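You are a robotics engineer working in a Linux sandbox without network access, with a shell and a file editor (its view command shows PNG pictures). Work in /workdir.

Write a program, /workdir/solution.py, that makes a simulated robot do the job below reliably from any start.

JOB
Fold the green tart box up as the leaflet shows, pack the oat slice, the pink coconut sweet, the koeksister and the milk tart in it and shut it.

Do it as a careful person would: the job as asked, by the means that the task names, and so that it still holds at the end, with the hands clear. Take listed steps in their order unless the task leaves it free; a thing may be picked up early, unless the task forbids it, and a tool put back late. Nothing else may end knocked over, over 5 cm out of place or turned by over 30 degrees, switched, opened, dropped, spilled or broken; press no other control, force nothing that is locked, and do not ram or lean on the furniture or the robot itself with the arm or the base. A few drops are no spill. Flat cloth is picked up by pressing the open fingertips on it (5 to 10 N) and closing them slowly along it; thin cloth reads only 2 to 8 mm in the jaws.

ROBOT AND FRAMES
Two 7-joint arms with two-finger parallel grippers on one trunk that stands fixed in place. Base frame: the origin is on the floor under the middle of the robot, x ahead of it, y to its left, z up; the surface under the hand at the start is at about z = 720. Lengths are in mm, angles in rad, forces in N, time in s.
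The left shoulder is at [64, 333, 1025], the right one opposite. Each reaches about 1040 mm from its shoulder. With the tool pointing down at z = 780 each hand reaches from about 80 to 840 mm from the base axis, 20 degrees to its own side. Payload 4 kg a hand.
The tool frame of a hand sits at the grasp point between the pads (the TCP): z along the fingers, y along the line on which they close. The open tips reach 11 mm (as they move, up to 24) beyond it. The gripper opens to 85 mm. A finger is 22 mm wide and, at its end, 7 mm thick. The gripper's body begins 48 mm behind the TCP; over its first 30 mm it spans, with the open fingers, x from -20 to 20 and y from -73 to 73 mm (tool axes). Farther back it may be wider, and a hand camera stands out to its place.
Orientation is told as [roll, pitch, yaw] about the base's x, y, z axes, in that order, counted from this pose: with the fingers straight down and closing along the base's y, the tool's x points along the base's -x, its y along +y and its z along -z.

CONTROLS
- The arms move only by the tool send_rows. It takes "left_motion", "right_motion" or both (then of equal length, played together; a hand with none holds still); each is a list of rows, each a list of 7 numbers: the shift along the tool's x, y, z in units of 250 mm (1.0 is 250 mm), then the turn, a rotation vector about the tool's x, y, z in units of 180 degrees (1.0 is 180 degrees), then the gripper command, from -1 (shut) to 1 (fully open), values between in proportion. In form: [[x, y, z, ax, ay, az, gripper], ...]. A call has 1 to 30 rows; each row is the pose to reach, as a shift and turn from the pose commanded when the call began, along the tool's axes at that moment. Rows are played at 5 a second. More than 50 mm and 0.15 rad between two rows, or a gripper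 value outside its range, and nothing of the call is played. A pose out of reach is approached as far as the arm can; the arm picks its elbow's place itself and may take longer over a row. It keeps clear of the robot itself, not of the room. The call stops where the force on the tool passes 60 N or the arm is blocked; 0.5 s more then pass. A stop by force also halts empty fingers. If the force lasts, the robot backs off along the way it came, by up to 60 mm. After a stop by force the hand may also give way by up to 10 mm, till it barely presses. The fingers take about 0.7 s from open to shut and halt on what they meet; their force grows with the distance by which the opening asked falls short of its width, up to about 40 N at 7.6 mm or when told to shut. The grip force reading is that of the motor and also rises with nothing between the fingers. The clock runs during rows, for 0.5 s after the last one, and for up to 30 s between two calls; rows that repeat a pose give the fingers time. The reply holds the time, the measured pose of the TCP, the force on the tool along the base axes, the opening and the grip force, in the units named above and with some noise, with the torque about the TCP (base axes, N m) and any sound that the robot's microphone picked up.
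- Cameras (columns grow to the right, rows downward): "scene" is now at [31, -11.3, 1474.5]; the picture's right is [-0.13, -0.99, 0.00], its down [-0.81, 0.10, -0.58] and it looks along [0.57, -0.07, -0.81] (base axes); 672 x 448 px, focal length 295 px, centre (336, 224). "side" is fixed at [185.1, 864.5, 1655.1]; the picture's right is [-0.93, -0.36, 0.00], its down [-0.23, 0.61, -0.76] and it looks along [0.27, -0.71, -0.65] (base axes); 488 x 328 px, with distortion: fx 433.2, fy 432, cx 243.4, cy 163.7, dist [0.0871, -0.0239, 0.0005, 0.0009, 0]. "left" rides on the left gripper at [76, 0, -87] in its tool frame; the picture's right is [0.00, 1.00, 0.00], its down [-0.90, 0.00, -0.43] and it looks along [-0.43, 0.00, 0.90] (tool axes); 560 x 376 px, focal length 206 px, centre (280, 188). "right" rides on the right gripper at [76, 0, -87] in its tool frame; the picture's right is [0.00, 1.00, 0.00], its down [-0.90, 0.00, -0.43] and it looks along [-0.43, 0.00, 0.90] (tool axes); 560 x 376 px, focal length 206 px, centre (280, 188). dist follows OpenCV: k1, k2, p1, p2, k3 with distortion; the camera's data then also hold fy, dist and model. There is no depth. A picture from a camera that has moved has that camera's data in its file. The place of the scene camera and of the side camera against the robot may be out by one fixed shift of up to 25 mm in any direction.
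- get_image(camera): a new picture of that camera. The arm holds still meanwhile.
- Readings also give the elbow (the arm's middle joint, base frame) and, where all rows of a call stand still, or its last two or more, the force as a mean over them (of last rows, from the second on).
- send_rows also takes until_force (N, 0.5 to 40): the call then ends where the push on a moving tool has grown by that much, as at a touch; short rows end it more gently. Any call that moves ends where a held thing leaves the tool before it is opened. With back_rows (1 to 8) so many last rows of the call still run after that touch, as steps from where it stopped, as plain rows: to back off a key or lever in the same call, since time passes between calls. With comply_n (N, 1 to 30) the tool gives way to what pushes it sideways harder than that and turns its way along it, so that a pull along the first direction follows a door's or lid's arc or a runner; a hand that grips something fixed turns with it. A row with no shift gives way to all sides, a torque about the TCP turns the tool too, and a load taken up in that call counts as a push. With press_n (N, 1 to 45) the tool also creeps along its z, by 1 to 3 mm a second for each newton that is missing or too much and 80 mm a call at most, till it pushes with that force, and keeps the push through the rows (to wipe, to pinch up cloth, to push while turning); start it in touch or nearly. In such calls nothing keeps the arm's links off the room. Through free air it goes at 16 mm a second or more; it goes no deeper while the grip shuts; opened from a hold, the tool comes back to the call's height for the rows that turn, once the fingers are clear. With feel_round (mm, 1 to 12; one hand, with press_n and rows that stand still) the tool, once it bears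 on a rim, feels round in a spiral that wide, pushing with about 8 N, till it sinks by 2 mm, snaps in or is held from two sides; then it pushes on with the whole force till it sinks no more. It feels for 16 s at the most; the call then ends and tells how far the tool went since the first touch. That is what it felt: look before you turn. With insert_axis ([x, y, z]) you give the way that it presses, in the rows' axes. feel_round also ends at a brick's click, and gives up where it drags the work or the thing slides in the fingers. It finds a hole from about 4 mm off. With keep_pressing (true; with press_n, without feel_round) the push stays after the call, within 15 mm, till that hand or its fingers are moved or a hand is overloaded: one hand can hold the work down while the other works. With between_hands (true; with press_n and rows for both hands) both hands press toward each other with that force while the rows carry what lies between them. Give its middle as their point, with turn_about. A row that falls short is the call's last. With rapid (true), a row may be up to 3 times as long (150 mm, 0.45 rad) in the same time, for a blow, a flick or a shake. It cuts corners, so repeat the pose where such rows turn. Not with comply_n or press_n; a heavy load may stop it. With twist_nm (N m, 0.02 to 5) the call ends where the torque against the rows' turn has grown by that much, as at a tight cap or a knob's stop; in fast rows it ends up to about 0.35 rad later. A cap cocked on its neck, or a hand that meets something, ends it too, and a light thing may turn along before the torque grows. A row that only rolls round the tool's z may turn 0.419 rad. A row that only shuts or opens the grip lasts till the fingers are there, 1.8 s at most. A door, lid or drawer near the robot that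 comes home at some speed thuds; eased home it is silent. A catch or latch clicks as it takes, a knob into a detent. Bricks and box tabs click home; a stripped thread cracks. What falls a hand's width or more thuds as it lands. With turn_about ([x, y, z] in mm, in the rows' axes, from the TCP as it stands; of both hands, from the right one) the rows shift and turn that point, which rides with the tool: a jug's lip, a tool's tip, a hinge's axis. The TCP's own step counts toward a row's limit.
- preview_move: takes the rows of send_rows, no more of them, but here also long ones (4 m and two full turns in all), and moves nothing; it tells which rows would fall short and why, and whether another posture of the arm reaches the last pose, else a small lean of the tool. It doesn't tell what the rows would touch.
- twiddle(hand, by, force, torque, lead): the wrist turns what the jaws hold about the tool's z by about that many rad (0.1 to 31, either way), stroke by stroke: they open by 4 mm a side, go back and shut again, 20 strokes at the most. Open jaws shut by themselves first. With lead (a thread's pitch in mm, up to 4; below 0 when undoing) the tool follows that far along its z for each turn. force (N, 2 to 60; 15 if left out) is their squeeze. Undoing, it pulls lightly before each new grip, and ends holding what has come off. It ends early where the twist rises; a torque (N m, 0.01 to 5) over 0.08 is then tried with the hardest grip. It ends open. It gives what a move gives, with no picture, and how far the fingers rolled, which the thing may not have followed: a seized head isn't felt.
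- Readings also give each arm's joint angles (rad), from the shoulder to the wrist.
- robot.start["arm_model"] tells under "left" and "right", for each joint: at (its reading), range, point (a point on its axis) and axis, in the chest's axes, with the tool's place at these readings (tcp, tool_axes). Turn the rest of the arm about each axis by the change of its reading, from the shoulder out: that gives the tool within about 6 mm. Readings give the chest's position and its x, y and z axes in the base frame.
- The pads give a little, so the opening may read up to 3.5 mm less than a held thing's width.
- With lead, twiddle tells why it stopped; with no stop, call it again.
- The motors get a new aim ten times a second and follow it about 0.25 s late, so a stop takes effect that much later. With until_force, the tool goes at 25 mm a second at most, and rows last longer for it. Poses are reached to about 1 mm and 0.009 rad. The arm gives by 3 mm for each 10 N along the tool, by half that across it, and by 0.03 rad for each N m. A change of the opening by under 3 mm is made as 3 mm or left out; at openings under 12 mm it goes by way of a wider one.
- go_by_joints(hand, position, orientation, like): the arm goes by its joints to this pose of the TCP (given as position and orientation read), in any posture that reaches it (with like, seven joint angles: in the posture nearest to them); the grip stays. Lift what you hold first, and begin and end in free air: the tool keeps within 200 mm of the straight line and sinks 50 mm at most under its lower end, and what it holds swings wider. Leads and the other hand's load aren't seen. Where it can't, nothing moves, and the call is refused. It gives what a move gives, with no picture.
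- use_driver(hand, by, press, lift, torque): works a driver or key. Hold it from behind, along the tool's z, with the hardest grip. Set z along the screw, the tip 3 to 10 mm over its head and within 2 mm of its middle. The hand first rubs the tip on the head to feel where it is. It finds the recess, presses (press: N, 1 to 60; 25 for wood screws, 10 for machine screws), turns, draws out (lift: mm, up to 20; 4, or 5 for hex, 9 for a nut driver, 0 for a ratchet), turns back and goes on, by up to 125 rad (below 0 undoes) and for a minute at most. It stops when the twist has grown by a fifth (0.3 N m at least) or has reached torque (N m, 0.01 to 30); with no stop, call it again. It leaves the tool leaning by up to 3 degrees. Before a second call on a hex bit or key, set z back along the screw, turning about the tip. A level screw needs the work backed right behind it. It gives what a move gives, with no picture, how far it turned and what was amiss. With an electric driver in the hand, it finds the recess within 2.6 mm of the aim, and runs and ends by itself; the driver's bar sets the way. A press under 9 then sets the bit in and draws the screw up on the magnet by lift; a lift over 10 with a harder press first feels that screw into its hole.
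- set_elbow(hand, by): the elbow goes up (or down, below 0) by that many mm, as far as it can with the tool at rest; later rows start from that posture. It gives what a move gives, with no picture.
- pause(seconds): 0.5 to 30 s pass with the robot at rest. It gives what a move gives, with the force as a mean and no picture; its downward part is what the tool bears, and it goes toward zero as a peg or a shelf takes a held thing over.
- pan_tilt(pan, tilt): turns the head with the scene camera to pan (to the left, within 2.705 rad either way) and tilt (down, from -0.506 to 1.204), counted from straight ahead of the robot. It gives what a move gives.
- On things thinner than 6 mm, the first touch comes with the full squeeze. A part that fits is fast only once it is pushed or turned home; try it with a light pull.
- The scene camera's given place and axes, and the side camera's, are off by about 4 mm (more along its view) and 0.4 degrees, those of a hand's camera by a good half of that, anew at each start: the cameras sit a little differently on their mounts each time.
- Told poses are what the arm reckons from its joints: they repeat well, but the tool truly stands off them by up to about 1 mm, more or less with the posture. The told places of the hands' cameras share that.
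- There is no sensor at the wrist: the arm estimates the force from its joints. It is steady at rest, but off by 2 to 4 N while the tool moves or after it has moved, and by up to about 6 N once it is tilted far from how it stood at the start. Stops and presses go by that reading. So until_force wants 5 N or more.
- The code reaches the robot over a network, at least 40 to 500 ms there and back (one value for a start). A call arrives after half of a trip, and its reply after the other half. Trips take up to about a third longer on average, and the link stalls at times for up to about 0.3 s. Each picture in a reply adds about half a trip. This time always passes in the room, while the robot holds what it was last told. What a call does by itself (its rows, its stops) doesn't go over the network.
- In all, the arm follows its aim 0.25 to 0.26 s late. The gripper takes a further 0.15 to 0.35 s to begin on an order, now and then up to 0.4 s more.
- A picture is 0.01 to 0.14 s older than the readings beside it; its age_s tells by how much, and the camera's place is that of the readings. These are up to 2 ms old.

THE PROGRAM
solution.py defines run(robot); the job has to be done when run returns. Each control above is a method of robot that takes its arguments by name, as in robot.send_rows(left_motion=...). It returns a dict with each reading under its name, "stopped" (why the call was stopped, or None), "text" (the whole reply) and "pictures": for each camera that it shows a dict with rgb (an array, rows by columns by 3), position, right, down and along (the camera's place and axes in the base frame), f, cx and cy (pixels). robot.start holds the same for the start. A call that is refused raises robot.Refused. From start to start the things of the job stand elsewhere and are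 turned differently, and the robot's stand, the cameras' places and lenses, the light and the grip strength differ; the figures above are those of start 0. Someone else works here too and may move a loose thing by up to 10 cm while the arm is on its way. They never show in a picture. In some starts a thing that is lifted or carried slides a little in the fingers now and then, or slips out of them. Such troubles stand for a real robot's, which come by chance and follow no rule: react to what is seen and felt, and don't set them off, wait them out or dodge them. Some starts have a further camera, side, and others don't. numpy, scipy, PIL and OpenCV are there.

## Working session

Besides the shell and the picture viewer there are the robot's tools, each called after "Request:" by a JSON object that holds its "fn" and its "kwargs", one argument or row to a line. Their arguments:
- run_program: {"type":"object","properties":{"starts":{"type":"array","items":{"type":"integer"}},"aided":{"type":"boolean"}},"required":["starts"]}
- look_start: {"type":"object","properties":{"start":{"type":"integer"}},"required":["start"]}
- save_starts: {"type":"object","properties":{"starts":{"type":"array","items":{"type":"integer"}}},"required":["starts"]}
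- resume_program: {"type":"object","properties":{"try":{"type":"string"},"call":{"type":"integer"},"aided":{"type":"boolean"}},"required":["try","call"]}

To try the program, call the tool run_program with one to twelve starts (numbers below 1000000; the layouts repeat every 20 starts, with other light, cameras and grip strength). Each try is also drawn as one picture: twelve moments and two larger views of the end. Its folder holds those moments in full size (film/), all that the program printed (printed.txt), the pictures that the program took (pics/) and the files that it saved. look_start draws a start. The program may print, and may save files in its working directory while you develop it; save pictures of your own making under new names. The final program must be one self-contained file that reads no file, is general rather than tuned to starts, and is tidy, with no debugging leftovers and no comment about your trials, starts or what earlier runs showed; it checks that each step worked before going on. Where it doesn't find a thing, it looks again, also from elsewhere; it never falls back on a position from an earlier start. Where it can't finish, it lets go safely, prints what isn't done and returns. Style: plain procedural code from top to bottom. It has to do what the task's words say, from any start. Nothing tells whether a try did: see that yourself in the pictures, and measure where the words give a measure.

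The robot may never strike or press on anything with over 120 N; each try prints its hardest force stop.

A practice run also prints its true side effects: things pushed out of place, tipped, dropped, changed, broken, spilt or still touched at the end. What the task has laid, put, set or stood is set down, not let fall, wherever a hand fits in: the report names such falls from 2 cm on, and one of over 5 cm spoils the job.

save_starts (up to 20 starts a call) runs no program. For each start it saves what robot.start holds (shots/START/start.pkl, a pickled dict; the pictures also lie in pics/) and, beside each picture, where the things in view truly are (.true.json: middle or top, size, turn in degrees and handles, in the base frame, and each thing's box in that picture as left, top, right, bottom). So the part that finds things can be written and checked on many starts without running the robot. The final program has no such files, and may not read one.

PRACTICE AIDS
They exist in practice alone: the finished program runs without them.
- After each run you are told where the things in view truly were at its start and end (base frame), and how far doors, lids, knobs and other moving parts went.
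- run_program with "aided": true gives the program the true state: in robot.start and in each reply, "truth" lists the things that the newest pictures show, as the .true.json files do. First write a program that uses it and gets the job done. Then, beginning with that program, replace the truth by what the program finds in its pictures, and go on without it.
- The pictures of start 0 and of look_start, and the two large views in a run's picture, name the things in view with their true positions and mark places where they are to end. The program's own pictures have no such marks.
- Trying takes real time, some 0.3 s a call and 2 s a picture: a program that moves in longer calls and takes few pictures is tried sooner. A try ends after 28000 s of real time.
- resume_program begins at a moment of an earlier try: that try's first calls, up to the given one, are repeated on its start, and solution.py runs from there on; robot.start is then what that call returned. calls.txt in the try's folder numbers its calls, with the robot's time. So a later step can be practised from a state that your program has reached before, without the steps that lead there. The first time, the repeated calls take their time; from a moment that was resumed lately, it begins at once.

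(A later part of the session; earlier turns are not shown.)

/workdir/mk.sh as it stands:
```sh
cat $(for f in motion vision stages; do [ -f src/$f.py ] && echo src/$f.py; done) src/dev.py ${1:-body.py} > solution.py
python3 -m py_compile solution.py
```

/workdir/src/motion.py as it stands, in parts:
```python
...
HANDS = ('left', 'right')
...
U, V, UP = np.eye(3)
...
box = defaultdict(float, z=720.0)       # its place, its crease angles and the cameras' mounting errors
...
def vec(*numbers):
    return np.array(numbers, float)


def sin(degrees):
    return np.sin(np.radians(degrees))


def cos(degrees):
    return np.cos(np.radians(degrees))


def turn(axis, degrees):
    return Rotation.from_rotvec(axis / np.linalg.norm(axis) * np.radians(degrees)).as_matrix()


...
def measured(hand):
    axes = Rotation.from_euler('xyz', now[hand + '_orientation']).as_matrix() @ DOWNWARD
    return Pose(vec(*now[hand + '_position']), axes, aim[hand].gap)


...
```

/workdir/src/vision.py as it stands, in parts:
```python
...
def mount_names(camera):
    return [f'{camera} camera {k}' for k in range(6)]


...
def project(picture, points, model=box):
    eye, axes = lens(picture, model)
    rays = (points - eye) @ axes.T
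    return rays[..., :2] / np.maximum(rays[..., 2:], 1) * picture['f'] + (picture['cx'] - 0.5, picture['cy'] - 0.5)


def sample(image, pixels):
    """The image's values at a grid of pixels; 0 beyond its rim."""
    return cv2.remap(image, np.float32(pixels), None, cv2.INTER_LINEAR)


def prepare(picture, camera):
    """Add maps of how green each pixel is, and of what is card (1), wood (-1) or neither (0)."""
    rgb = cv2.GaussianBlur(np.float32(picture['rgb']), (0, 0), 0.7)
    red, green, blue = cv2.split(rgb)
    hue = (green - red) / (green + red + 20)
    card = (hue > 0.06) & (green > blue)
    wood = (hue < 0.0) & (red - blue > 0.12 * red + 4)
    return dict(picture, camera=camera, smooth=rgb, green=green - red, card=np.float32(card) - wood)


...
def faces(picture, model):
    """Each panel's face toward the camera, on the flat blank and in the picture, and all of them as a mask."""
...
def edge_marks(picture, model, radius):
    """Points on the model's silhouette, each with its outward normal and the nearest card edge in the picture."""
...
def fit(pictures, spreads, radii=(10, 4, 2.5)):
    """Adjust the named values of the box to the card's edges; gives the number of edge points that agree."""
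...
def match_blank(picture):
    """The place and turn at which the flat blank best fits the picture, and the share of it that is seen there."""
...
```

View /workdir/v/m.png

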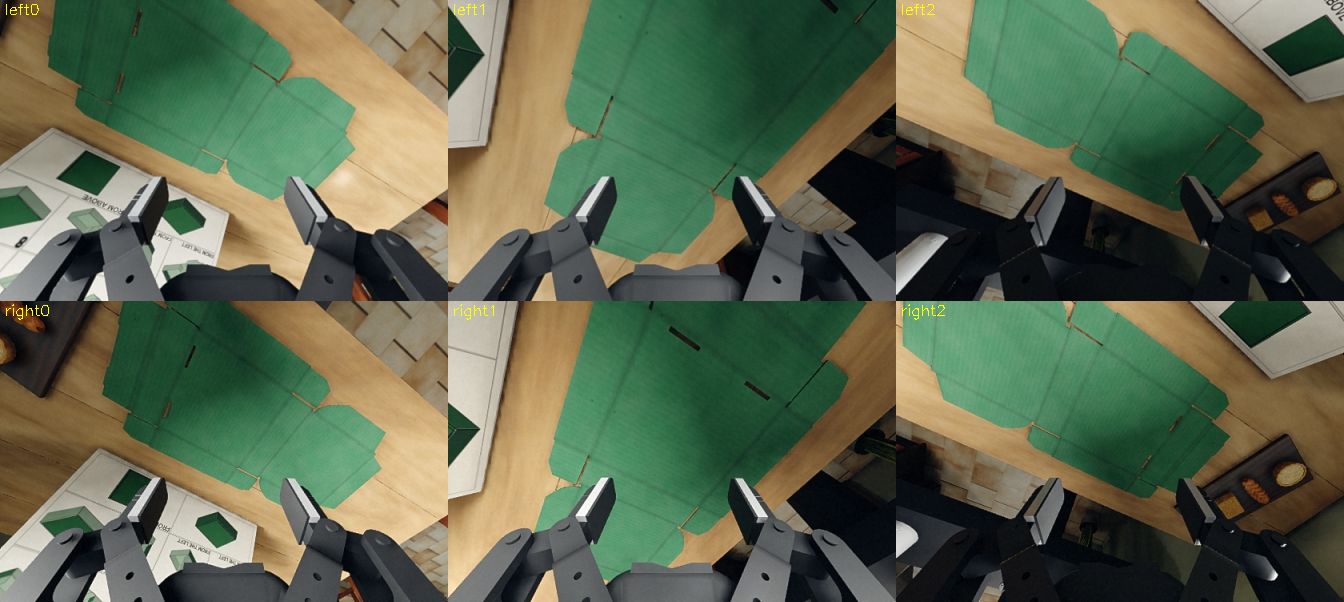

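```bash
cd /workdir; cat > vt.py <<'EOF'
import sys, pickle, time
exec(open('src/motion.py').read()); exec(open('src/vision.py').read())
np.set_printoptions(suppress=True, precision=1, linewidth=200)
def load(run, name, cam):
    p = pickle.load(open(f'runs/{run}/{name}.pkl','rb')); p['position']=np.array(p['position'],float); return prepare(p, cam)
def draw(pic, radius=2.5, sc=2):
    im = cv2.resize(pic['rgb'][:,:,::-1].copy(), None, fx=sc, fy=sc, interpolation=cv2.INTER_CUBIC)
    for n, f, px in faces(pic, box)[0]:
        cv2.polylines(im, [np.int32(np.clip((px+0.5)*sc-0.5,-5000,5000)*8)], True, (0,255,255), 1, cv2.LINE_AA, 3)
    for e in edge_marks(pic, box, radius)[3]:
        cv2.circle(im, tuple(np.int32(((e+0.5)*sc-0.5)*8)), 8, (0,0,255), -1, cv2.LINE_AA, 3)
    return im
EOF
cat > t1.py <<'EOF'
exec(open('vt.py').read())
for s in (0,6,13,18):
    run=f'051_start{s}'
    box.clear(); box['z']=720.
    sc=load(run,'scene','scene'); t=time.time()
    score,x,y,yaw=match_blank(sc); box.update(x=x,y=y,yaw=yaw)
    pics=[load(run,f'{h}{k}',h) for h in HANDS for k in range(3)]
    n0=fit(pics, dict(x=30,y=30,yaw=5), radii=(30,16,8))
    b0=(box['x'],box['y'],box['yaw'])
    sp=dict(x=30,y=30,yaw=5)
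    for h in HANDS: sp.update(zip(mount_names(h),(3,3,3,.5,.5,.5)))
    n=fit(pics, sp, radii=(8,4,2.5))
    tr=[o for o in pics[0]['truth'] if o['name']=='green tart box'][0]
    print(s, score, x,y,yaw, n0, np.array(b0), n, np.array([box['x'],box['y'],box['yaw']]), tr['centre'], tr['yaw'], f'{time.time()-t:.1f}s')
    for h in HANDS: print('   ',h, np.array([box[k] for k in mount_names(h)]).round(2).tolist())
    if s==0: cv2.imwrite('v/m.png', np.vstack([np.hstack([draw(p,sc=1.4) for p in pics[i:i+2]]) for i in (0,2,4)]))
EOF
python3 t1.py
```

```text
0 0.92484087 606.0 -18.0 0 720 [598.9 -28.6  -0.2] 1137 [599.4 -28.5  -0.3] [600.0, -29.0, 721.0] 0.0 1.4s
    left [-0.82, 1.02, 1.1, -0.25, 0.29, -0.19]
    right [0.75, -0.1, -1.81, -0.02, 0.12, 0.02]
6 0.90608925 590.0 -58.0 0 442 [600.1 -29.8  -0.2] 1033 [599.9 -28.8  -0.8] [600.0, -29.0, 721.0] 0.0 1.4s
    left [0.12, 1.84, 2.38, 0.04, 0.29, -0.58]
    right [-0.08, -0.62, 2.64, 0.07, 0.44, -0.85]
13 0.88222826 578.0 -26.0 0 870 [600.4 -29.3   0. ] 1184 [598.7 -29.9  -1.1] [600.0, -29.0, 721.0] 0.0 1.1s
    left [3.04, -0.43, 0.76, -0.12, 0.68, -0.81]
    right [3.39, -0.13, -0.35, 0.06, 0.35, -1.07]
18 0.96999156 614.0 -34.0 0 754 [601.2 -29.2   0.2] 1092 [600.7 -28.9   1.2] [600.0, -29.0, 721.0] 0.0 1.1s
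    left [-0.55, 1.37, 1.66, 0.09, -0.57, 1.18]
    right [-1.14, 1.97, 0.73, -0.17, -0.6, 1.01]
```

View /workdir/v/m.png

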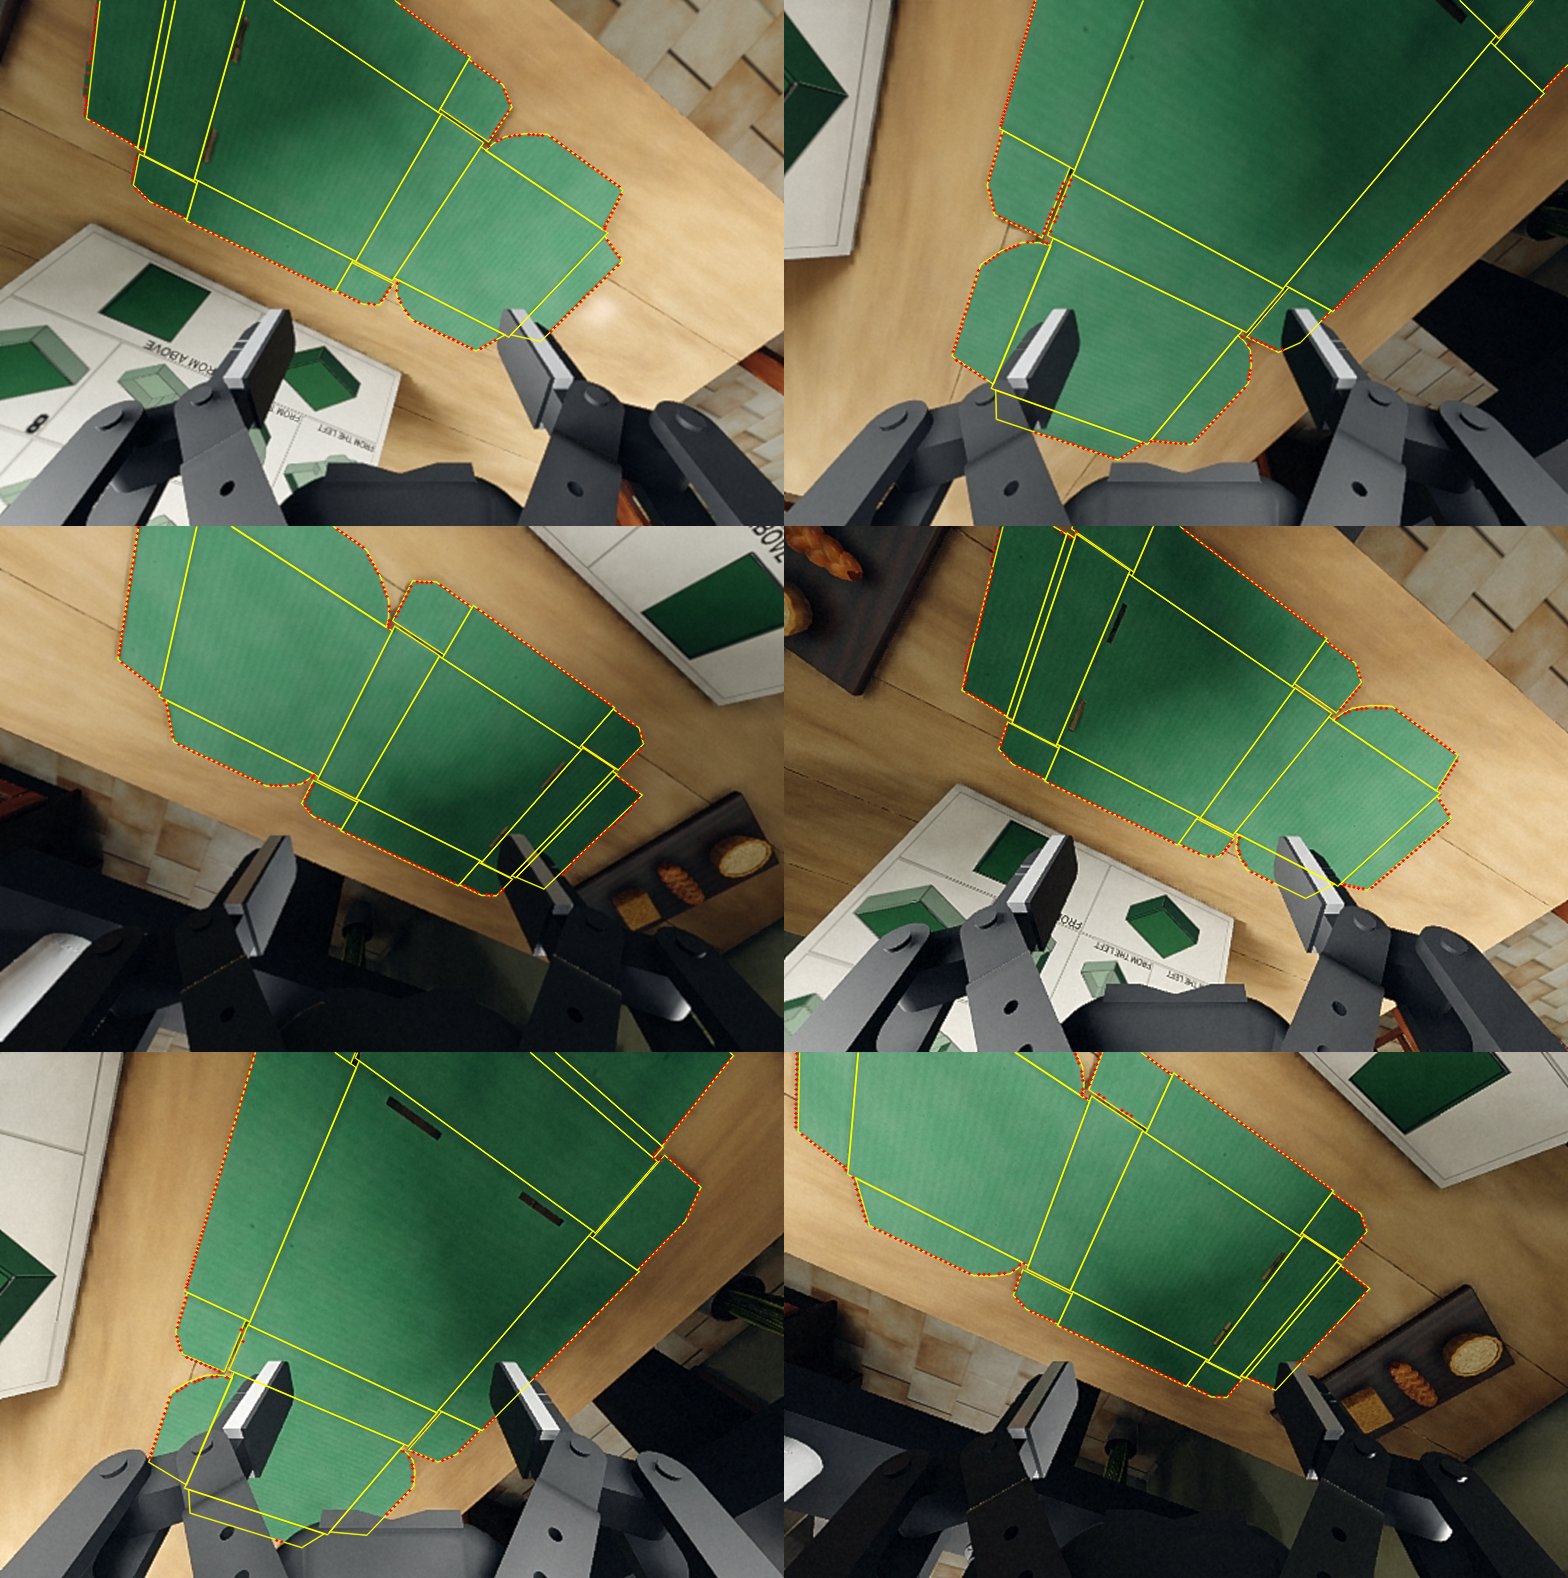

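```bash
cd /workdir; python3 - <<'EOF'
import pickle
for s in (0,6,13,18):
    for n in ('koe2','koe3','packed'):
        p=pickle.load(open(f'runs/051_start{s}/{n}.pkl','rb'))
        print(s,n,[{k:v for k,v in o.items() if k not in('box',)} for o in p['truth'] if o['name']=='koeksister'])
EOF
for s in 0 6 13 18; do echo == $s; cut -c1-260 runs/051_start$s/printed.txt | grep -v elbow | tail -12; done; ls -d --full-time -l runs/04[2-9]* runs/05* | awk '{print $7,$9}'
```

```text
0 koe2 [{'name': 'koeksister', 'centre': [619.0, -366.0, 740.0], 'size': [86.0, 29.0, 20.0], 'yaw': -101.0, 'tilt': 0, 'foot_top_z': [730.0, 750.0]}]
0 koe3 [{'name': 'koeksister', 'centre': [566.0, -57.0, 795.0], 'size': [86.0, 29.0, 20.0], 'yaw': -90.0, 'tilt': 0, 'foot_top_z': [785.0, 805.0]}]
0 packed [{'name': 'koeksister', 'centre': [567.0, -58.0, 733.0], 'size': [86.0, 29.0, 20.0], 'yaw': -90.0, 'tilt': 0, 'foot_top_z': [723.0, 743.0]}]
6 koe2 [{'name': 'koeksister', 'centre': [620.0, -328.0, 740.0], 'size': [86.0, 29.0, 20.0], 'yaw': -87.0, 'tilt': 0, 'foot_top_z': [730.0, 750.0]}]
6 koe3 [{'name': 'koeksister', 'centre': [566.0, -58.0, 796.0], 'size': [86.0, 29.0, 20.0], 'yaw': -90.0, 'tilt': 0, 'foot_top_z': [786.0, 806.0]}]
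6 packed [{'name': 'koeksister', 'centre': [566.0, -57.0, 733.0], 'size': [86.0, 29.0, 20.0], 'yaw': -90.0, 'tilt': 0, 'foot_top_z': [723.0, 743.0]}]
13 koe2 [{'name': 'koeksister', 'centre': [614.0, -367.0, 740.0], 'size': [86.0, 29.0, 20.0], 'yaw': -87.0, 'tilt': 0, 'foot_top_z': [730.0, 750.0]}]
13 koe3 [{'name': 'koeksister', 'centre': [614.0, -367.0, 740.0], 'size': [86.0, 29.0, 20.0], 'yaw': -87.0, 'tilt': 0, 'foot_top_z': [730.0, 750.0]}]
13 packed [{'name': 'koeksister', 'centre': [614.0, -367.0, 740.0], 'size': [86.0, 29.0, 20.0], 'yaw': -87.0, 'tilt': 0, 'foot_top_z': [730.0, 750.0]}]
18 koe2 [{'name': 'koeksister', 'centre': [617.0, -352.0, 740.0], 'size': [86.0, 29.0, 20.0], 'yaw': -94.0, 'tilt': 0, 'foot_top_z': [730.0, 750.0]}]
18 koe3 [{'name': 'koeksister', 'centre': [566.0, -56.0, 795.0], 'size': [86.0, 29.0, 20.0], 'yaw': -90.0, 'tilt': 0, 'foot_top_z': [785.0, 805.0]}]
18 packed [{'name': 'koeksister', 'centre': [565.0, -57.0, 733.0], 'size': [86.0, 29.0, 20.0], 'yaw': -90.0, 'tilt': 0, 'foot_top_z': [723.0, 743.0]}]
== 0
  ! [6] left hand out of reach, approached as far as the arm can: row 1
  ! [7] right hand out of reach, approached as far as the arm can: row 1
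0.92 606.0 -18.0 0
oat  w42.1 f5.3 +16 | 5.4 42.1 [0. 0. 0.] 0
pink w34.0 f5.5 +15 | 5.3 34.0 [ 1. -1.  0.] 0
koek w24.8 f3.2 +14 w25.1 f3.1 +15 w25.1 f3.1 +15 | 3.0 25.1 [ 0.  0. -1.] 0
  ! [162] stopped in row 4 (right hand): the held thing left the tool; the commanded pose is now the measured one
milk w53.2 f1.4 +15 w53.7 f0.8 +15 w52.4 f1.9 +15 | 1.8 52.4 [1. 1. 0.] 0
== 6
  ! [6] left hand out of reach, approached as far as the arm can: row 1
  ! [8] right hand out of reach, approached as far as the arm can: row 1
0.91 590.0 -58.0 0
oat  w42.0 f3.2 +16 | 2.8 42.0 [0. 0. 0.] 0
pink w33.9 f4.2 +15 | 4.2 33.9 [ 0. -1.  0.] 0
  ! [113] stopped in row 4 (right hand): the held thing left the tool; the commanded pose is now the measured one
koek w25.2 f1.0 +15 w24.9 f0.7 +15 w25.2 f1.0 +16 | 0.6 25.2 [ 0. -1.  0.] 0
  ! [182] stopped in row 4 (right hand): the held thing left the tool; the commanded pose is now the measured one
  ! [195] stopped in row 4 (right hand): the held thing left the tool; the commanded pose is now the measured one
  ! [197] stopped in row 1 (right hand): the held thing left the tool; the commanded pose is now the measured one
milk w52.8 f1.3 +15 w53.7 f0.9 +15 w53.7 f1.2 +15 | 0.8 53.7 [0. 0. 0.] 0
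== 13
  ! [5] left hand out of reach, approached as far as the arm can: row 1
  ! [7] right hand out of reach, approached as far as the arm can: row 1
0.88 578.0 -26.0 0
oat  w42.2 f4.0 +15 | 4.3 42.2 [-1.  1.  0.] 0
pink w33.8 f5.9 +15 | 5.9 33.8 [-1.  0.  0.] 0
  ! [98] stopped in row 4 (right hand): the held thing left the tool; the commanded pose is now the measured one
koek w24.7 f3.5 +15 w24.7 f0.0 +0 w24.7 f0.1 +0 | 0.0 24.7 [  48. -310.  -56.] 0
milk w52.8 f1.0 +16 w53.2 f1.6 +14 w53.6 f0.5 +16 | 0.9 53.6 [0. 0. 0.] 0
== 18
  ! [5] left hand out of reach, approached as far as the arm can: row 1
  ! [7] right hand out of reach, approached as far as the arm can: row 1
0.97 614.0 -34.0 0
oat  w42.0 f3.3 +15 | 3.2 42.0 [0. 0. 0.] 0
pink w34.0 f4.6 +15 | 4.8 34.0 [ 0.  0. -3.] 0
koek w25.2 f2.9 +15 w25.2 f2.3 +15 w25.2 f3.7 +15 | 2.6 24.8 [ 0.  1. -1.] 0
  ! [153] stopped in row 4 (right hand): the held thing left the tool; the commanded pose is now the measured one
milk w53.6 f0.4 +15 w53.2 f0.5 +15 w53.6 f0.9 +15 | 1.3 53.6 [0. 0. 0.] 0
  ! [174] stopped in row 7 (right hand): the held thing left the tool; the commanded pose is now the measured one
22:11:08.612508906 runs/042_start17
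22:19:41.624527656 runs/043_start17
22:23:42.264536451 runs/044_start17
22:27:08.048543972 runs/045_start17
22:28:38.192547267 runs/046_start17
22:30:23.404551112 runs/047_start17
22:33:35.204558123 runs/048_start17
06:48:12.717642812 runs/049_start0
22:36:36.836564761 runs/049_start13
22:36:37.952564802 runs/049_start18
22:36:36.596564752 runs/049_start5
22:38:35.312569091 runs/049_start6
22:36:57.876565530 runs/049_start9
06:51:20.997649693 runs/050_start6
06:55:32.657658891 runs/051_start0
06:55:19.013658392 runs/051_start13
06:55:35.221658985 runs/051_start18
06:55:58.845659848 runs/051_start6
```

```bash
cd /workdir; python3 - <<'EOF'
import cv2,numpy as np
rows=[]
for s in (0,6,13,18):
    r=[cv2.resize(cv2.imread(f'runs/051_start{s}/{n}.png')[c[1]:c[3],c[0]:c[2]],(400,267),interpolation=cv2.INTER_CUBIC) for n,c in (('oat0',(100,20,460,260)),('koe1',(160,100,400,260)),('koe2',(160,180,400,340)),('koe3',(160,180,400,340)))]
    rows.append(np.hstack(r))
cv2.imwrite('v/m.png',np.vstack(rows))
EOF
```

```text
(no output)
```

View /workdir/v/m.png

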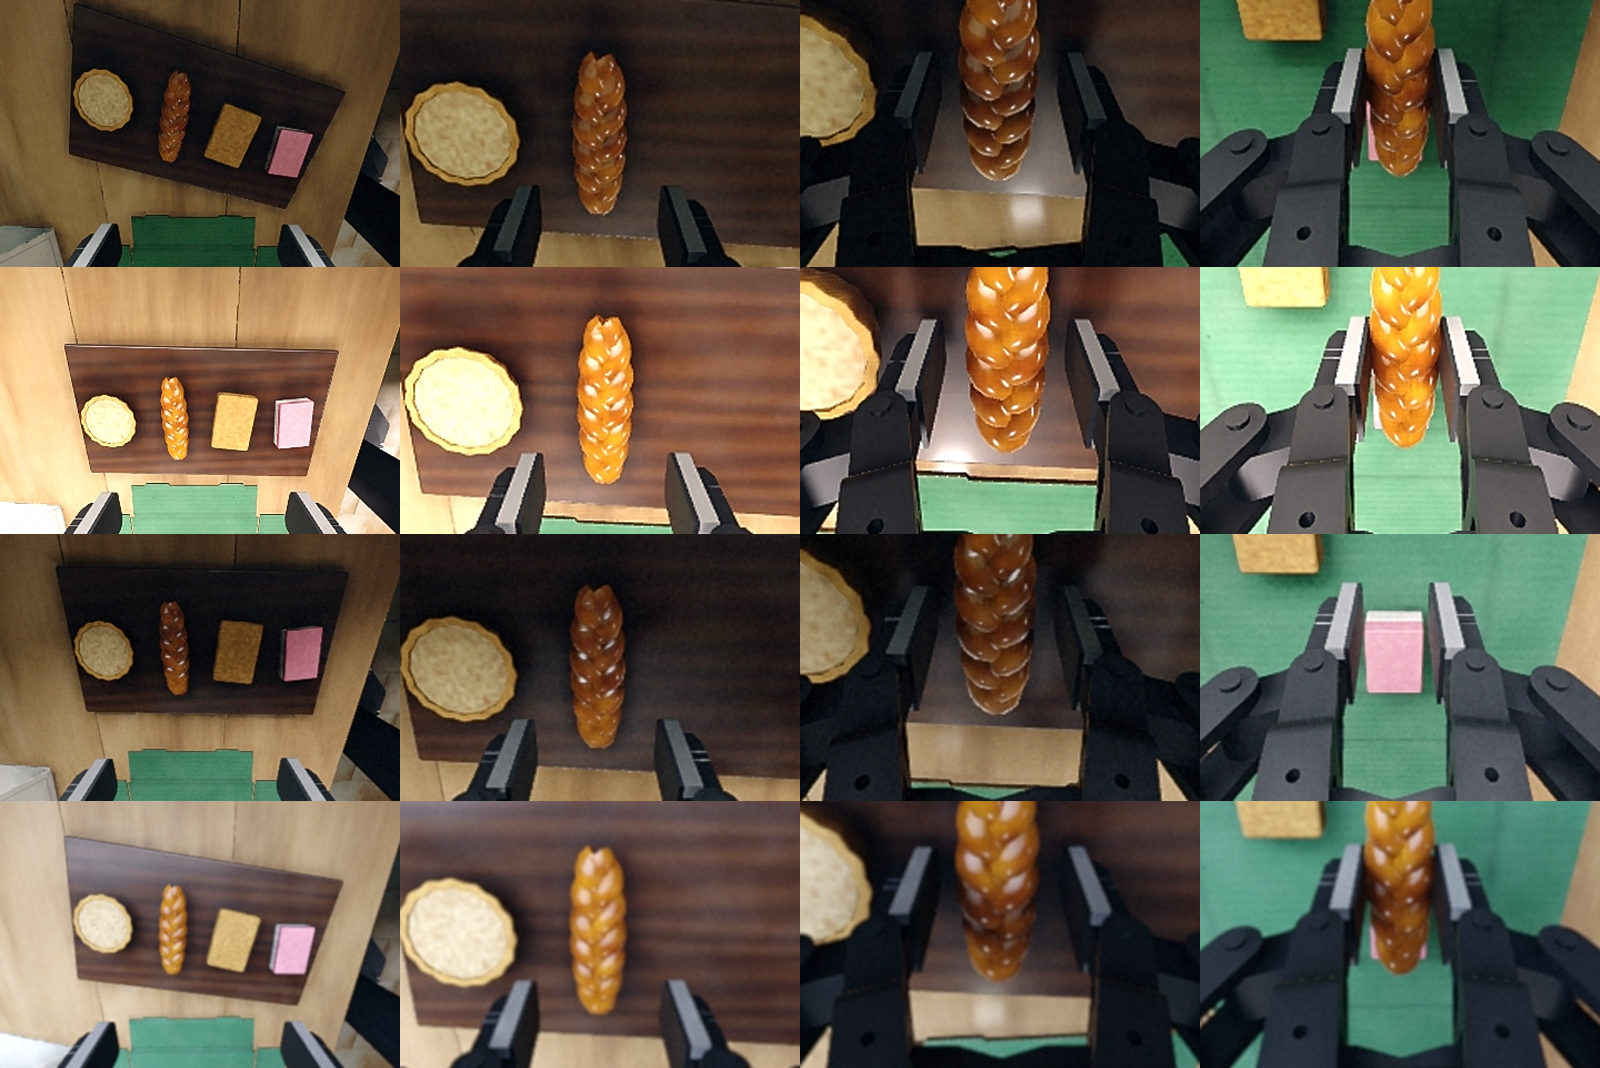

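```bash
cd /workdir; cat > src/sweets.py <<'EOF'


# ---------------------------------------------------------------- the sweets and how they are seen

# size; squareness of the outline; heights at which the outline shows, toward the eye and away from it;
# jaw opening that just holds it; its place in the box and the turn of the hand there
Sweet = namedtuple('Sweet', 'name length width squareness heights grip spot yaw')
SWEETS = (Sweet('oat slice', 60, 42, 8, (0, 17), 40.5, (28, -40), 90),
          Sweet('pink coconut sweet', 50, 34, 8, (0, 19), 32.5, (-33, 48), 90),
          Sweet('koeksister', 86, 28, 2.8, (9, 11), 26.3, (-34, -27), 90),
          Sweet('milk tart', 57, 57, 2, (12, 18), 53.8, (20, 36), 180))
BOARD = 10      # thickness of the cake board

Sighting = namedtuple('Sighting', 'score place yaw')


def sweet_scores(picture, sweet, places, yaw, margin):
    """For each place: the share of the sweet's outline that shows as an edge with the right colour inside."""
    angles = np.radians(np.arange(5, 360, 10))
    unit = np.c_[np.cos(angles), np.sin(angles), 0 * angles]
    unit /= np.linalg.norm(unit, sweet.squareness, 1, True)
    half = vec(sweet.length, sweet.width, 1) / 2
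    normals = np.sign(unit) * np.abs(unit) ** (sweet.squareness - 1) / half @ turn(UP, yaw).T
    normals /= np.linalg.norm(normals, 2, 1, True)
    rim = places[:, None] + unit * half @ turn(UP, yaw).T
    facing = np.sum((picture['position'] - rim) * normals, 2) > 0
    rim[..., 2] += np.where(facing, *sweet.heights)
    inside, outside = (sample(picture['tone'], project(picture, rim + k * margin * normals)) for k in (-1, 1))
    contrast = np.tanh(np.linalg.norm(inside - outside, 2, 2) / 0.6) * (outside[..., 0] > 0)
    core = (places + sweet.heights[1] * UP)[:, None] + 0.6 * unit[::3] * half @ turn(UP, yaw).T
    red, green, blue = cv2.split(sample(picture['tone'], project(picture, core)))
    coloured = (red > green - 0.03) & (blue > green - 0.02 if 'pink' in sweet.name else blue < green - 0.05)
    return np.mean(contrast * (inside[..., 0] > 0), 1) * np.mean(coloured, 1)


def match_sweet(picture, sweet, centre, radius, yaws=range(0, 180, 12)):
    """The best fit of the sweet standing within the radius of a point, found from coarse to fine."""
    best = Sighting(0.0, centre, 90.0)
    for pitch, margin, spin in ((4, 4, 6), (1.5, 2.5, 2), (0.5, 1.5, 0)):
        steps = np.arange(-radius, radius + 0.1, pitch)
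        places = best.place + vec(*((x, y, 0) for x in steps for y in steps))
        best = best._replace(score=0.0)
        for yaw in yaws if sweet.length > sweet.width else [90]:
            scores = sweet_scores(picture, sweet, places, yaw, margin)
            if scores.max() > best.score:
                best = Sighting(scores.max(), places[scores.argmax()], yaw)
        radius, yaws = 1.5 * pitch, best.yaw + spin * np.linspace(-1.5, 1.5, 7)
    return best
EOF
sed -i 's/smooth=rgb, green=green - red/tone=np.log(rgb + 12), green=green - red/' src/vision.py
sed -i "s#exec(open('src/vision.py').read())#exec(open('src/vision.py').read()); exec(open('src/sweets.py').read())#" vt.py
sed -i 's/motion vision stages/motion vision sweets stages/' mk.sh
cat > t2.py <<'EOF'
exec(open('vt.py').read())
for s in (0,6,13,18):
    run=f'051_start{s}'
    box.clear(); box['z']=720.
    box.update(x=600,y=-29,yaw=0)
    pics=[load(run,f'right{k}','right') for k in range(3)]
    fit(pics, dict(zip(mount_names('right'),(1.5,1.5,1.5,.2,.2,.2))), radii=(8,4,2.5))
    for sw in SWEETS:
        out=f'{s} {sw.name[:4]}'
        for nm,c,r in ((sw.name[:3]+'0',vec(590,-330,730),160),(sw.name[:3]+'1',None,100),(sw.name[:3]+'2',None,20),(sw.name[:3]+'3','held',12),('packed',vec(600,-29,723),160),('mil0',vec(590,-330,730),160)):
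            p=load(run,nm,'right'); o=[o for o in p['truth'] if o['name']==sw.name]
            tc=vec(*o[0]['centre'][:2],o[0]['foot_top_z'][0]) if o else vec(0,0,0)
            if c is None or isinstance(c,str): c=tc+vec(3,-2,0)
            t=time.time(); b=match_sweet(p,sw,c,r)
            e=b.place-tc
            out+=f" | {b.score:.2f} "+(f"{e[0]:4.1f} {e[1]:4.1f} {((b.yaw-o[0]['yaw']+90)%180-90) if sw.length>sw.width else 0:4.1f}" if np.abs(e[:2]).max()<30 else '      --      ')
        print(out, f'{time.time()-t:.1f}s')
EOF
python3 t2.py
```

```text
0 oat  | 0.99 -1.2  2.2 -1.0 | 0.94 -0.8  1.8 -2.0 | 0.87  0.8  1.2  0.0 | 0.94  0.8  1.8  2.0 | 0.98  0.8  1.2 -1.0 | 0.70       --       0.6s
0 pink | 0.98 -0.8  1.8 -1.0 | 0.98  0.2  1.8  3.0 | 0.84  0.2  2.2  3.0 | 0.90 -0.2  2.2  2.0 | 0.97 -0.2  1.2  3.0 | 0.50       --       0.6s
0 koek | 0.85  1.8  4.8  2.0 | 0.84 -0.8 -1.2  2.0 | 0.89 -0.8 -2.8  0.0 | 0.82  0.2 -0.8 -1.0 | 0.82 -1.2  9.2 -1.0 | 0.42       --       0.6s
0 milk | 1.00  1.2  1.8  0.0 | 0.99  0.2  3.2  0.0 | 0.88  0.2  5.2  0.0 | 0.88  0.2  3.2  0.0 | 0.97  0.8  2.2  0.0 | 1.00  1.2  1.8  0.0 0.0s
6 oat  | 0.98 -1.2 -0.8  0.0 | 0.96 -0.8 -1.2 -3.0 | 0.85 -0.2 -0.8  1.0 | 0.73 -0.8 -0.8  0.0 | 0.83 -0.2 -1.8 -1.0 | 0.60       --       0.6s
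6 pink | 0.98 -0.8 -1.2 -1.0 | 0.97 -0.2 -1.8  1.0 | 0.92 -0.2 -1.8  3.0 | 0.77 -0.8 -1.2  0.0 | 0.85 -0.8 -0.8  2.0 | 0.32       --       0.6s
6 koek | 0.83 -0.2  2.2  1.0 | 0.84 -0.2 -4.2  0.0 | 0.87 -0.8 -1.8 -2.0 | 0.76  0.8 -2.8 -1.0 | 0.65 -1.2  1.2  0.0 | 0.45       --       0.6s
6 milk | 0.98  0.2  0.2  0.0 | 0.98 -0.8  0.2  0.0 | 0.87 -0.8  0.8  0.0 | 0.72 -0.8  0.2  0.0 | 0.35       --       | 0.98  0.2  0.2  0.0 0.0s
13 oat  | 0.99 -0.2  1.2 -1.0 | 0.92  1.2  0.8  1.0 | 0.84  1.8  1.2  2.0 | 0.84  1.8  0.2  0.0 | 0.91  0.2 -0.8 -1.0 | 0.69       --       0.6s
13 pink | 0.98 -0.8  0.8  0.0 | 0.97  0.8  0.8  3.0 | 0.97  1.2  1.8  4.0 | 0.83  1.8  0.8  2.0 | 0.90 -0.2  0.8  1.0 | 0.58       --       0.6s
13 koek | 0.85  0.2  2.8  2.0 | 0.80  1.2 -2.8  0.0 | 0.86  1.2 -3.2  2.0 | 0.00  3.0 -2.0 -3.0 | 0.41       --       | 0.78  0.2  2.8  0.0 0.6s
13 milk | 1.00  1.2  0.2  0.0 | 0.99  0.8  1.2  0.0 | 0.96  1.2  3.2  0.0 | 0.86  1.2  2.8  0.0 | 0.89  0.8  1.8  0.0 | 1.00  1.2  0.2  0.0 0.0s
18 oat  | 0.95  0.2  1.2 -1.0 | 0.92  1.2  1.2 -1.0 | 0.81  1.8  1.8  2.0 | 0.82 -0.2  2.2  0.0 | 0.85  0.2  0.8  0.0 | 0.57       --       0.6s
18 pink | 0.93  0.2  0.8  0.0 | 0.95  0.2  0.8 -1.0 | 0.90  0.2  0.8  2.0 | 0.85 -0.2  2.2 -2.0 | 0.85  0.2  1.2  1.0 | 0.43       --       0.6s
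18 koek | 0.74  1.8  4.8  1.0 | 0.80  0.8 -0.2 -2.0 | 0.84  1.2  1.2 -1.0 | 0.79  0.2  7.8 -2.0 | 0.72  0.2  7.8  0.0 | 0.44       --       0.6s
18 milk | 0.92  2.2  1.2  0.0 | 0.97  0.2  2.8  0.0 | 0.88  0.2  4.2  0.0 | 0.88 -0.8  3.8  0.0 | 0.80  1.2  2.2  0.0 | 0.92  2.2  1.2  0.0 0.0s
```

```bash
cd /workdir; cat > t3.py <<'EOF'
exec(open('vt.py').read())
import itertools
data={sw.name:[] for sw in SWEETS}
for s in (0,6,13,18):
    run=f'051_start{s}'
    box.clear(); box['z']=720.
    box.update(x=600,y=-29,yaw=0)
    pics=[load(run,f'right{k}','right') for k in range(3)]
    fit(pics, dict(zip(mount_names('right'),(1.5,1.5,1.5,.2,.2,.2))), radii=(8,4,2.5))
    for sw in SWEETS:
        for nm in (sw.name[:3]+'0',sw.name[:3]+'1',sw.name[:3]+'2','packed'):
            p=load(run,nm,'right'); o=[o for o in p['truth'] if o['name']==sw.name]
            if o and (nm!='packed' or o[0]['centre'][1]>-200): data[sw.name].append((dict(box),p,vec(*o[0]['centre'][:2],o[0]['foot_top_z'][0]),o[0]['yaw']))
off=vec(*((x,y,0) for x in (-1,0,1) for y in (-1,0,1)))
def val(sw):
    r=[]
    for b,p,c,yaw in data[sw.name]:
        box.update(b); r.append(sweet_scores(p,sw,c+off,yaw,1.5).max())
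    return np.mean(r)
from scipy.optimize import minimize
for sw in SWEETS:
    mk=lambda v: sw._replace(length=v[0],width=v[1] if sw.length>sw.width else v[0],squareness=v[2],heights=(v[3],v[4]))
    v0=vec(sw.length,sw.width,sw.squareness,*sw.heights)
    r=minimize(lambda v:-val(mk(v)),v0,method='Nelder-Mead',options=dict(initial_simplex=np.vstack([v0,v0-np.diag([4,2,.4,4,4])]),maxfev=400))
    print(sw.name,f'{val(sw):.3f} {-r.fun:.3f}',r.x)
EOF
python3 t3.py
```

```text
oat slice 0.901 0.924 [60.6 41.9 14.8  4.3 16.5]
pink coconut sweet 0.924 0.951 [51.1 35.  16.5  1.7 18.6]
koeksister 0.777 0.862 [93.  26.8  3.  13.7 13.1]
milk tart 0.817 0.889 [57.8 54.   2.  21.6 19.5]
```

```bash
cd /workdir; for r in 027; do echo "### $r"; sed -n '/^def roll_front/,/^def [a-z]*_[a-z]*(robot, h/p' runs/${r}_start17/solution.py | head -40; cut -c1-220 runs/${r}_start17/printed.txt | tail -22; done; echo; cut -c1-200 runs/030_start17/printed.txt | tail -14; echo; cut -c1-200 runs/023_start17/printed.txt | tail -10
```

```text
### 027
def roll_front(robot):
    h = 'right'
    def J(outer, inner, g=None):
        d = vec(*inner) - vec(*outer); m = (vec(*inner) + vec(*outer))/2
        w = np.linalg.norm(d)
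        return P((0, m[0], m[1]), tool(0, np.degrees(np.arctan2(d[1], d[0])), (0, -1, 0)), w if g is None else g)
    go(robot, h, [J((-185, 85), (-144, 119)), J((-170, 44), (-129, 78))], step=15); st('ready')
    go(robot, h, [J((-145, 38), (-104, 72)), J((-120, 38), (-80, 69))], step=6); st('tipped')
    go(robot, h, [J((-98.5, 38), (-68, 61)), J((-98.5, 32), (-64, 46))], step=2.5); st('level')
    go(robot, h, [J((-98.5, 23), (-66, 30)), J((-98.5, 18), (-75, 20))], step=1.5); st('down')
    go(robot, h, [J((-98.5, 16), (-84, 16))]*5, step=1.5); st('14')
    go(robot, h, [J((-98.5, 16), (-88, 16), 9)]*6, step=1.5); st('9')
    snap(robot, 'scene', 's2')
    go(robot, h, [J((-98.5, 20), (-88, 20), 30)]*5 + [J((-98.5, 110), (-88, 110), 30)], step=15); st('off')
def run0(robot):
    init(robot); truth_box(); CMD['right'][2] = 13; CMD['left'][2] = 0
    KEYS[:] = 'fw wt iw ls rs lfe rfe'.split()
    st('begin')
    go(robot, 'right', [(None, None, 10)]*6); st('10')
    go(robot, 'right', [(None, None, 0)]*6); st('shut')
    snap(robot, 'left', 's1')
    p = CMD['left'][0]
    go(robot, 'left', [(p + UP*30,), (p + vec(0, 40, 80),)], step=6); st('left off')
    p = CMD['right'][0]
    go(robot, 'right', [(None, None, 30)]*5 + [(p + UP*100,)], step=15)
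    snap(robot, 'right', 's3'); st('end')
def run(robot):
    try: run0(robot)
    except Halt: snap(robot, 'scene', 'halt'); st('HALT')
[368] begin | l 55,-93,55 F-8,7,34 | r -43,-91,15 F4,-4,-3 w14.0 box 602,-29,723 y0 t1 fw=89 iw=103 lfe=90 ls=88 rs=88 wt=71
[371] 10 | l 56,-93,55 F-7,7,34 | r -43,-91,15 F4,-3,-3 w13.6 box 603,-29,722 y0 t0 fw=89 iw=104 lfe=90 ls=88 rs=88 wt=71
[374] shut | l 56,-92,55 F-6,7,34 | r -42,-92,15 F5,-4,-2 w9.2 box 604,-28,722 y-1 t0 fw=90 iw=107 lfe=90 ls=88 rs=88 wt=73
[378] left off | l 52,-51,106 F-0,-0,-1 | r -43,-91,15 F1,-2,-0 w9.2 box 603,-28,722 y-1 t0 fw=90 iw=105 lfe=90 ls=89 rfe=90 rs=89 wt=75
[382] end | l 52,-51,105 F-0,0,-1 | r -43,-91,115 F2,-1,-3 w30.0 box 603,-28,722 y-1 t0 fw=90 iw=106 ls=88 rfe=90 rs=88 wt=73

[382] begin | l 52,-51,105 F-0,-0,-1 | r -43,-92,115 F1,-1,-3 w30.0 box 603,-28,722 y-1 t0 fw=90 iw=106 ls=88 rs=88 wt=73
  ! [388] left hand out of reach, approached as far as the arm can: row 2 (row 2: the arm would meet the other arm; short by 18.0 mm and 0.0 rad) {'left': ([1.15, 0.75, 0.469, 1.569, -0.099, 0.635, 0.
[393] down | l -80,-82,52 F1,1,0 w40.0 | r 68,-82,53 F-0,-1,-2 w65.2 box 603,-28,722 y-1 t0 fw=90 iw=106 ls=88 rs=88 wt=73
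[395] in 1 | l -76,-81,52 F0,2,-0 w40.0 | r 64,-82,53 F-0,-3,-3 w64.8 box 603,-28,722 y-1 t0 fw=90 iw=106 ls=88 rs=88 wt=73
[397] in -1 | l -74,-81,52 F-1,2,0 w40.0 | r 61,-82,53 F1,-2,-3 w65.2 box 604,-27,722 y-1 t0 fw=90 iw=107 ls=90 rs=89 wt=72
[398] in -2.5 | l -72,-81,52 F-1,2,0 w40.0 | r 60,-82,53 F2,-2,-3 w65.2 box 604,-28,722 y-1 t0 fw=90 iw=107 ls=92 rs=92 wt=72
[400] z 54 | l -72,-82,49 F-0,2,3 w40.0 | r 60,-82,49 F1,-2,2 w65.2 box 604,-28,722 y-1 t0 fw=90 iw=107 ls=92 rs=91 wt=72
[402] z 50 | l -72,-82,48 F-2,4,8 w40.4 | r 60,-82,48 F2,-2,5 w65.6 box 604,-28,722 y-1 t0 fw=90 iw=103 ls=92 rs=91 wt=76
  ! [404] heard: click, click 
[404] z 46 | l -72,-82,47 F-3,5,13 w40.8 | r 60,-82,47 F2,-2,8 w66.0 box 604,-28,722 y-1 t0 fw=90 iw=98 ls=92 rs=91 wt=81
[406] z 42 | l -72,-82,46 F-5,7,17 w41.2 | r 60,-81,46 F1,-4,13 w66.4 box 604,-28,722 y-1 t0 fw=89 iw=92 ls=92 rs=91 wt=87
  ! [409] stopped in row 4 (left hand): the held thing left the tool; the commanded pose is now the measured one 
[409] HALT | l -73,-80,51 F1,1,0 w40.0 | r 60,-82,51 F-0,-1,-2 w64.8 box 604,-27,722 y-1 t0 fw=90 iw=90 ls=92 rs=92 wt=89

[326] iw | l 1,35,8 F-1,3,31 | r -0,-37,30 F-0,-4,-3 box 602,-28,721 y-1 t0 fw=50 iw=64 lfe=88 ls=84 rfe=88 rs=82 wt=5
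[330] free | l 1,35,8 F-1,3,31 | r -0,-119,124 F-1,-1,-1 box 602,-28,721 y-1 t0 fw=50 iw=64 lfe=88 ls=84 rfe=88 rs=82 wt=5
[334] ready | l 1,35,8 F-1,3,31 | r -0,-149,61 F1,-2,-1 w53.2 box 602,-28,721 y-1 t0 fw=50 iw=64 lfe=88 ls=84 rfe=88 rs=82 wt=5
[337] tipped | l 1,35,8 F-1,3,31 | r -0,-100,54 F-1,-2,-1 w50.4 box 602,-28,721 y-1 t0 fw=74 iw=79 lfe=88 ls=84 rfe=88 rs=82 wt=8
[341] level | l 1,35,8 F-1,2,31 | r -1,-81,40 F-2,-1,1 w38.0 box 602,-28,721 y-1 t0 fw=90 iw=100 lfe=90 ls=84 rfe=90 rs=82 wt=11
[345] down | l 1,35,8 F-0,2,30 | r 1,-84,30 F-3,-2,15 w29.1 box 602,-29,721 y-1 t0 fw=90 iw=116 lfe=90 ls=84 rfe=90 rs=84 wt=22
[348] 14 | l 1,35,8 F-1,3,31 | r 1,-90,24 F-2,-1,12 w15.6 box 602,-29,721 y-1 t0 fw=90 iw=123 lfe=90 ls=87 rfe=90 rs=87 wt=43
[350] 9 | l 1,35,8 F-1,3,31 | r 1,-93,19 F1,-2,3 w10.8 box 602,-29,721 y-1 t0 fw=90 iw=122 lfe=90 ls=88 rfe=90 rs=88 wt=55
[354] off | l 1,35,8 F-1,3,31 | r -1,-93,110 F0,-3,-3 w30.0 box 602,-29,721 y-1 t0 fw=52 iw=71 lfe=88 ls=84 rfe=88 rs=82 wt=27
[356] end | l -0,34,12 F1,1,0 | r -1,-93,109 F1,-3,-2 w30.0 box 602,-29,722 y-1 t0 fw=52 iw=71 lfe=88 ls=84 rfe=88 rs=82 wt=27
```

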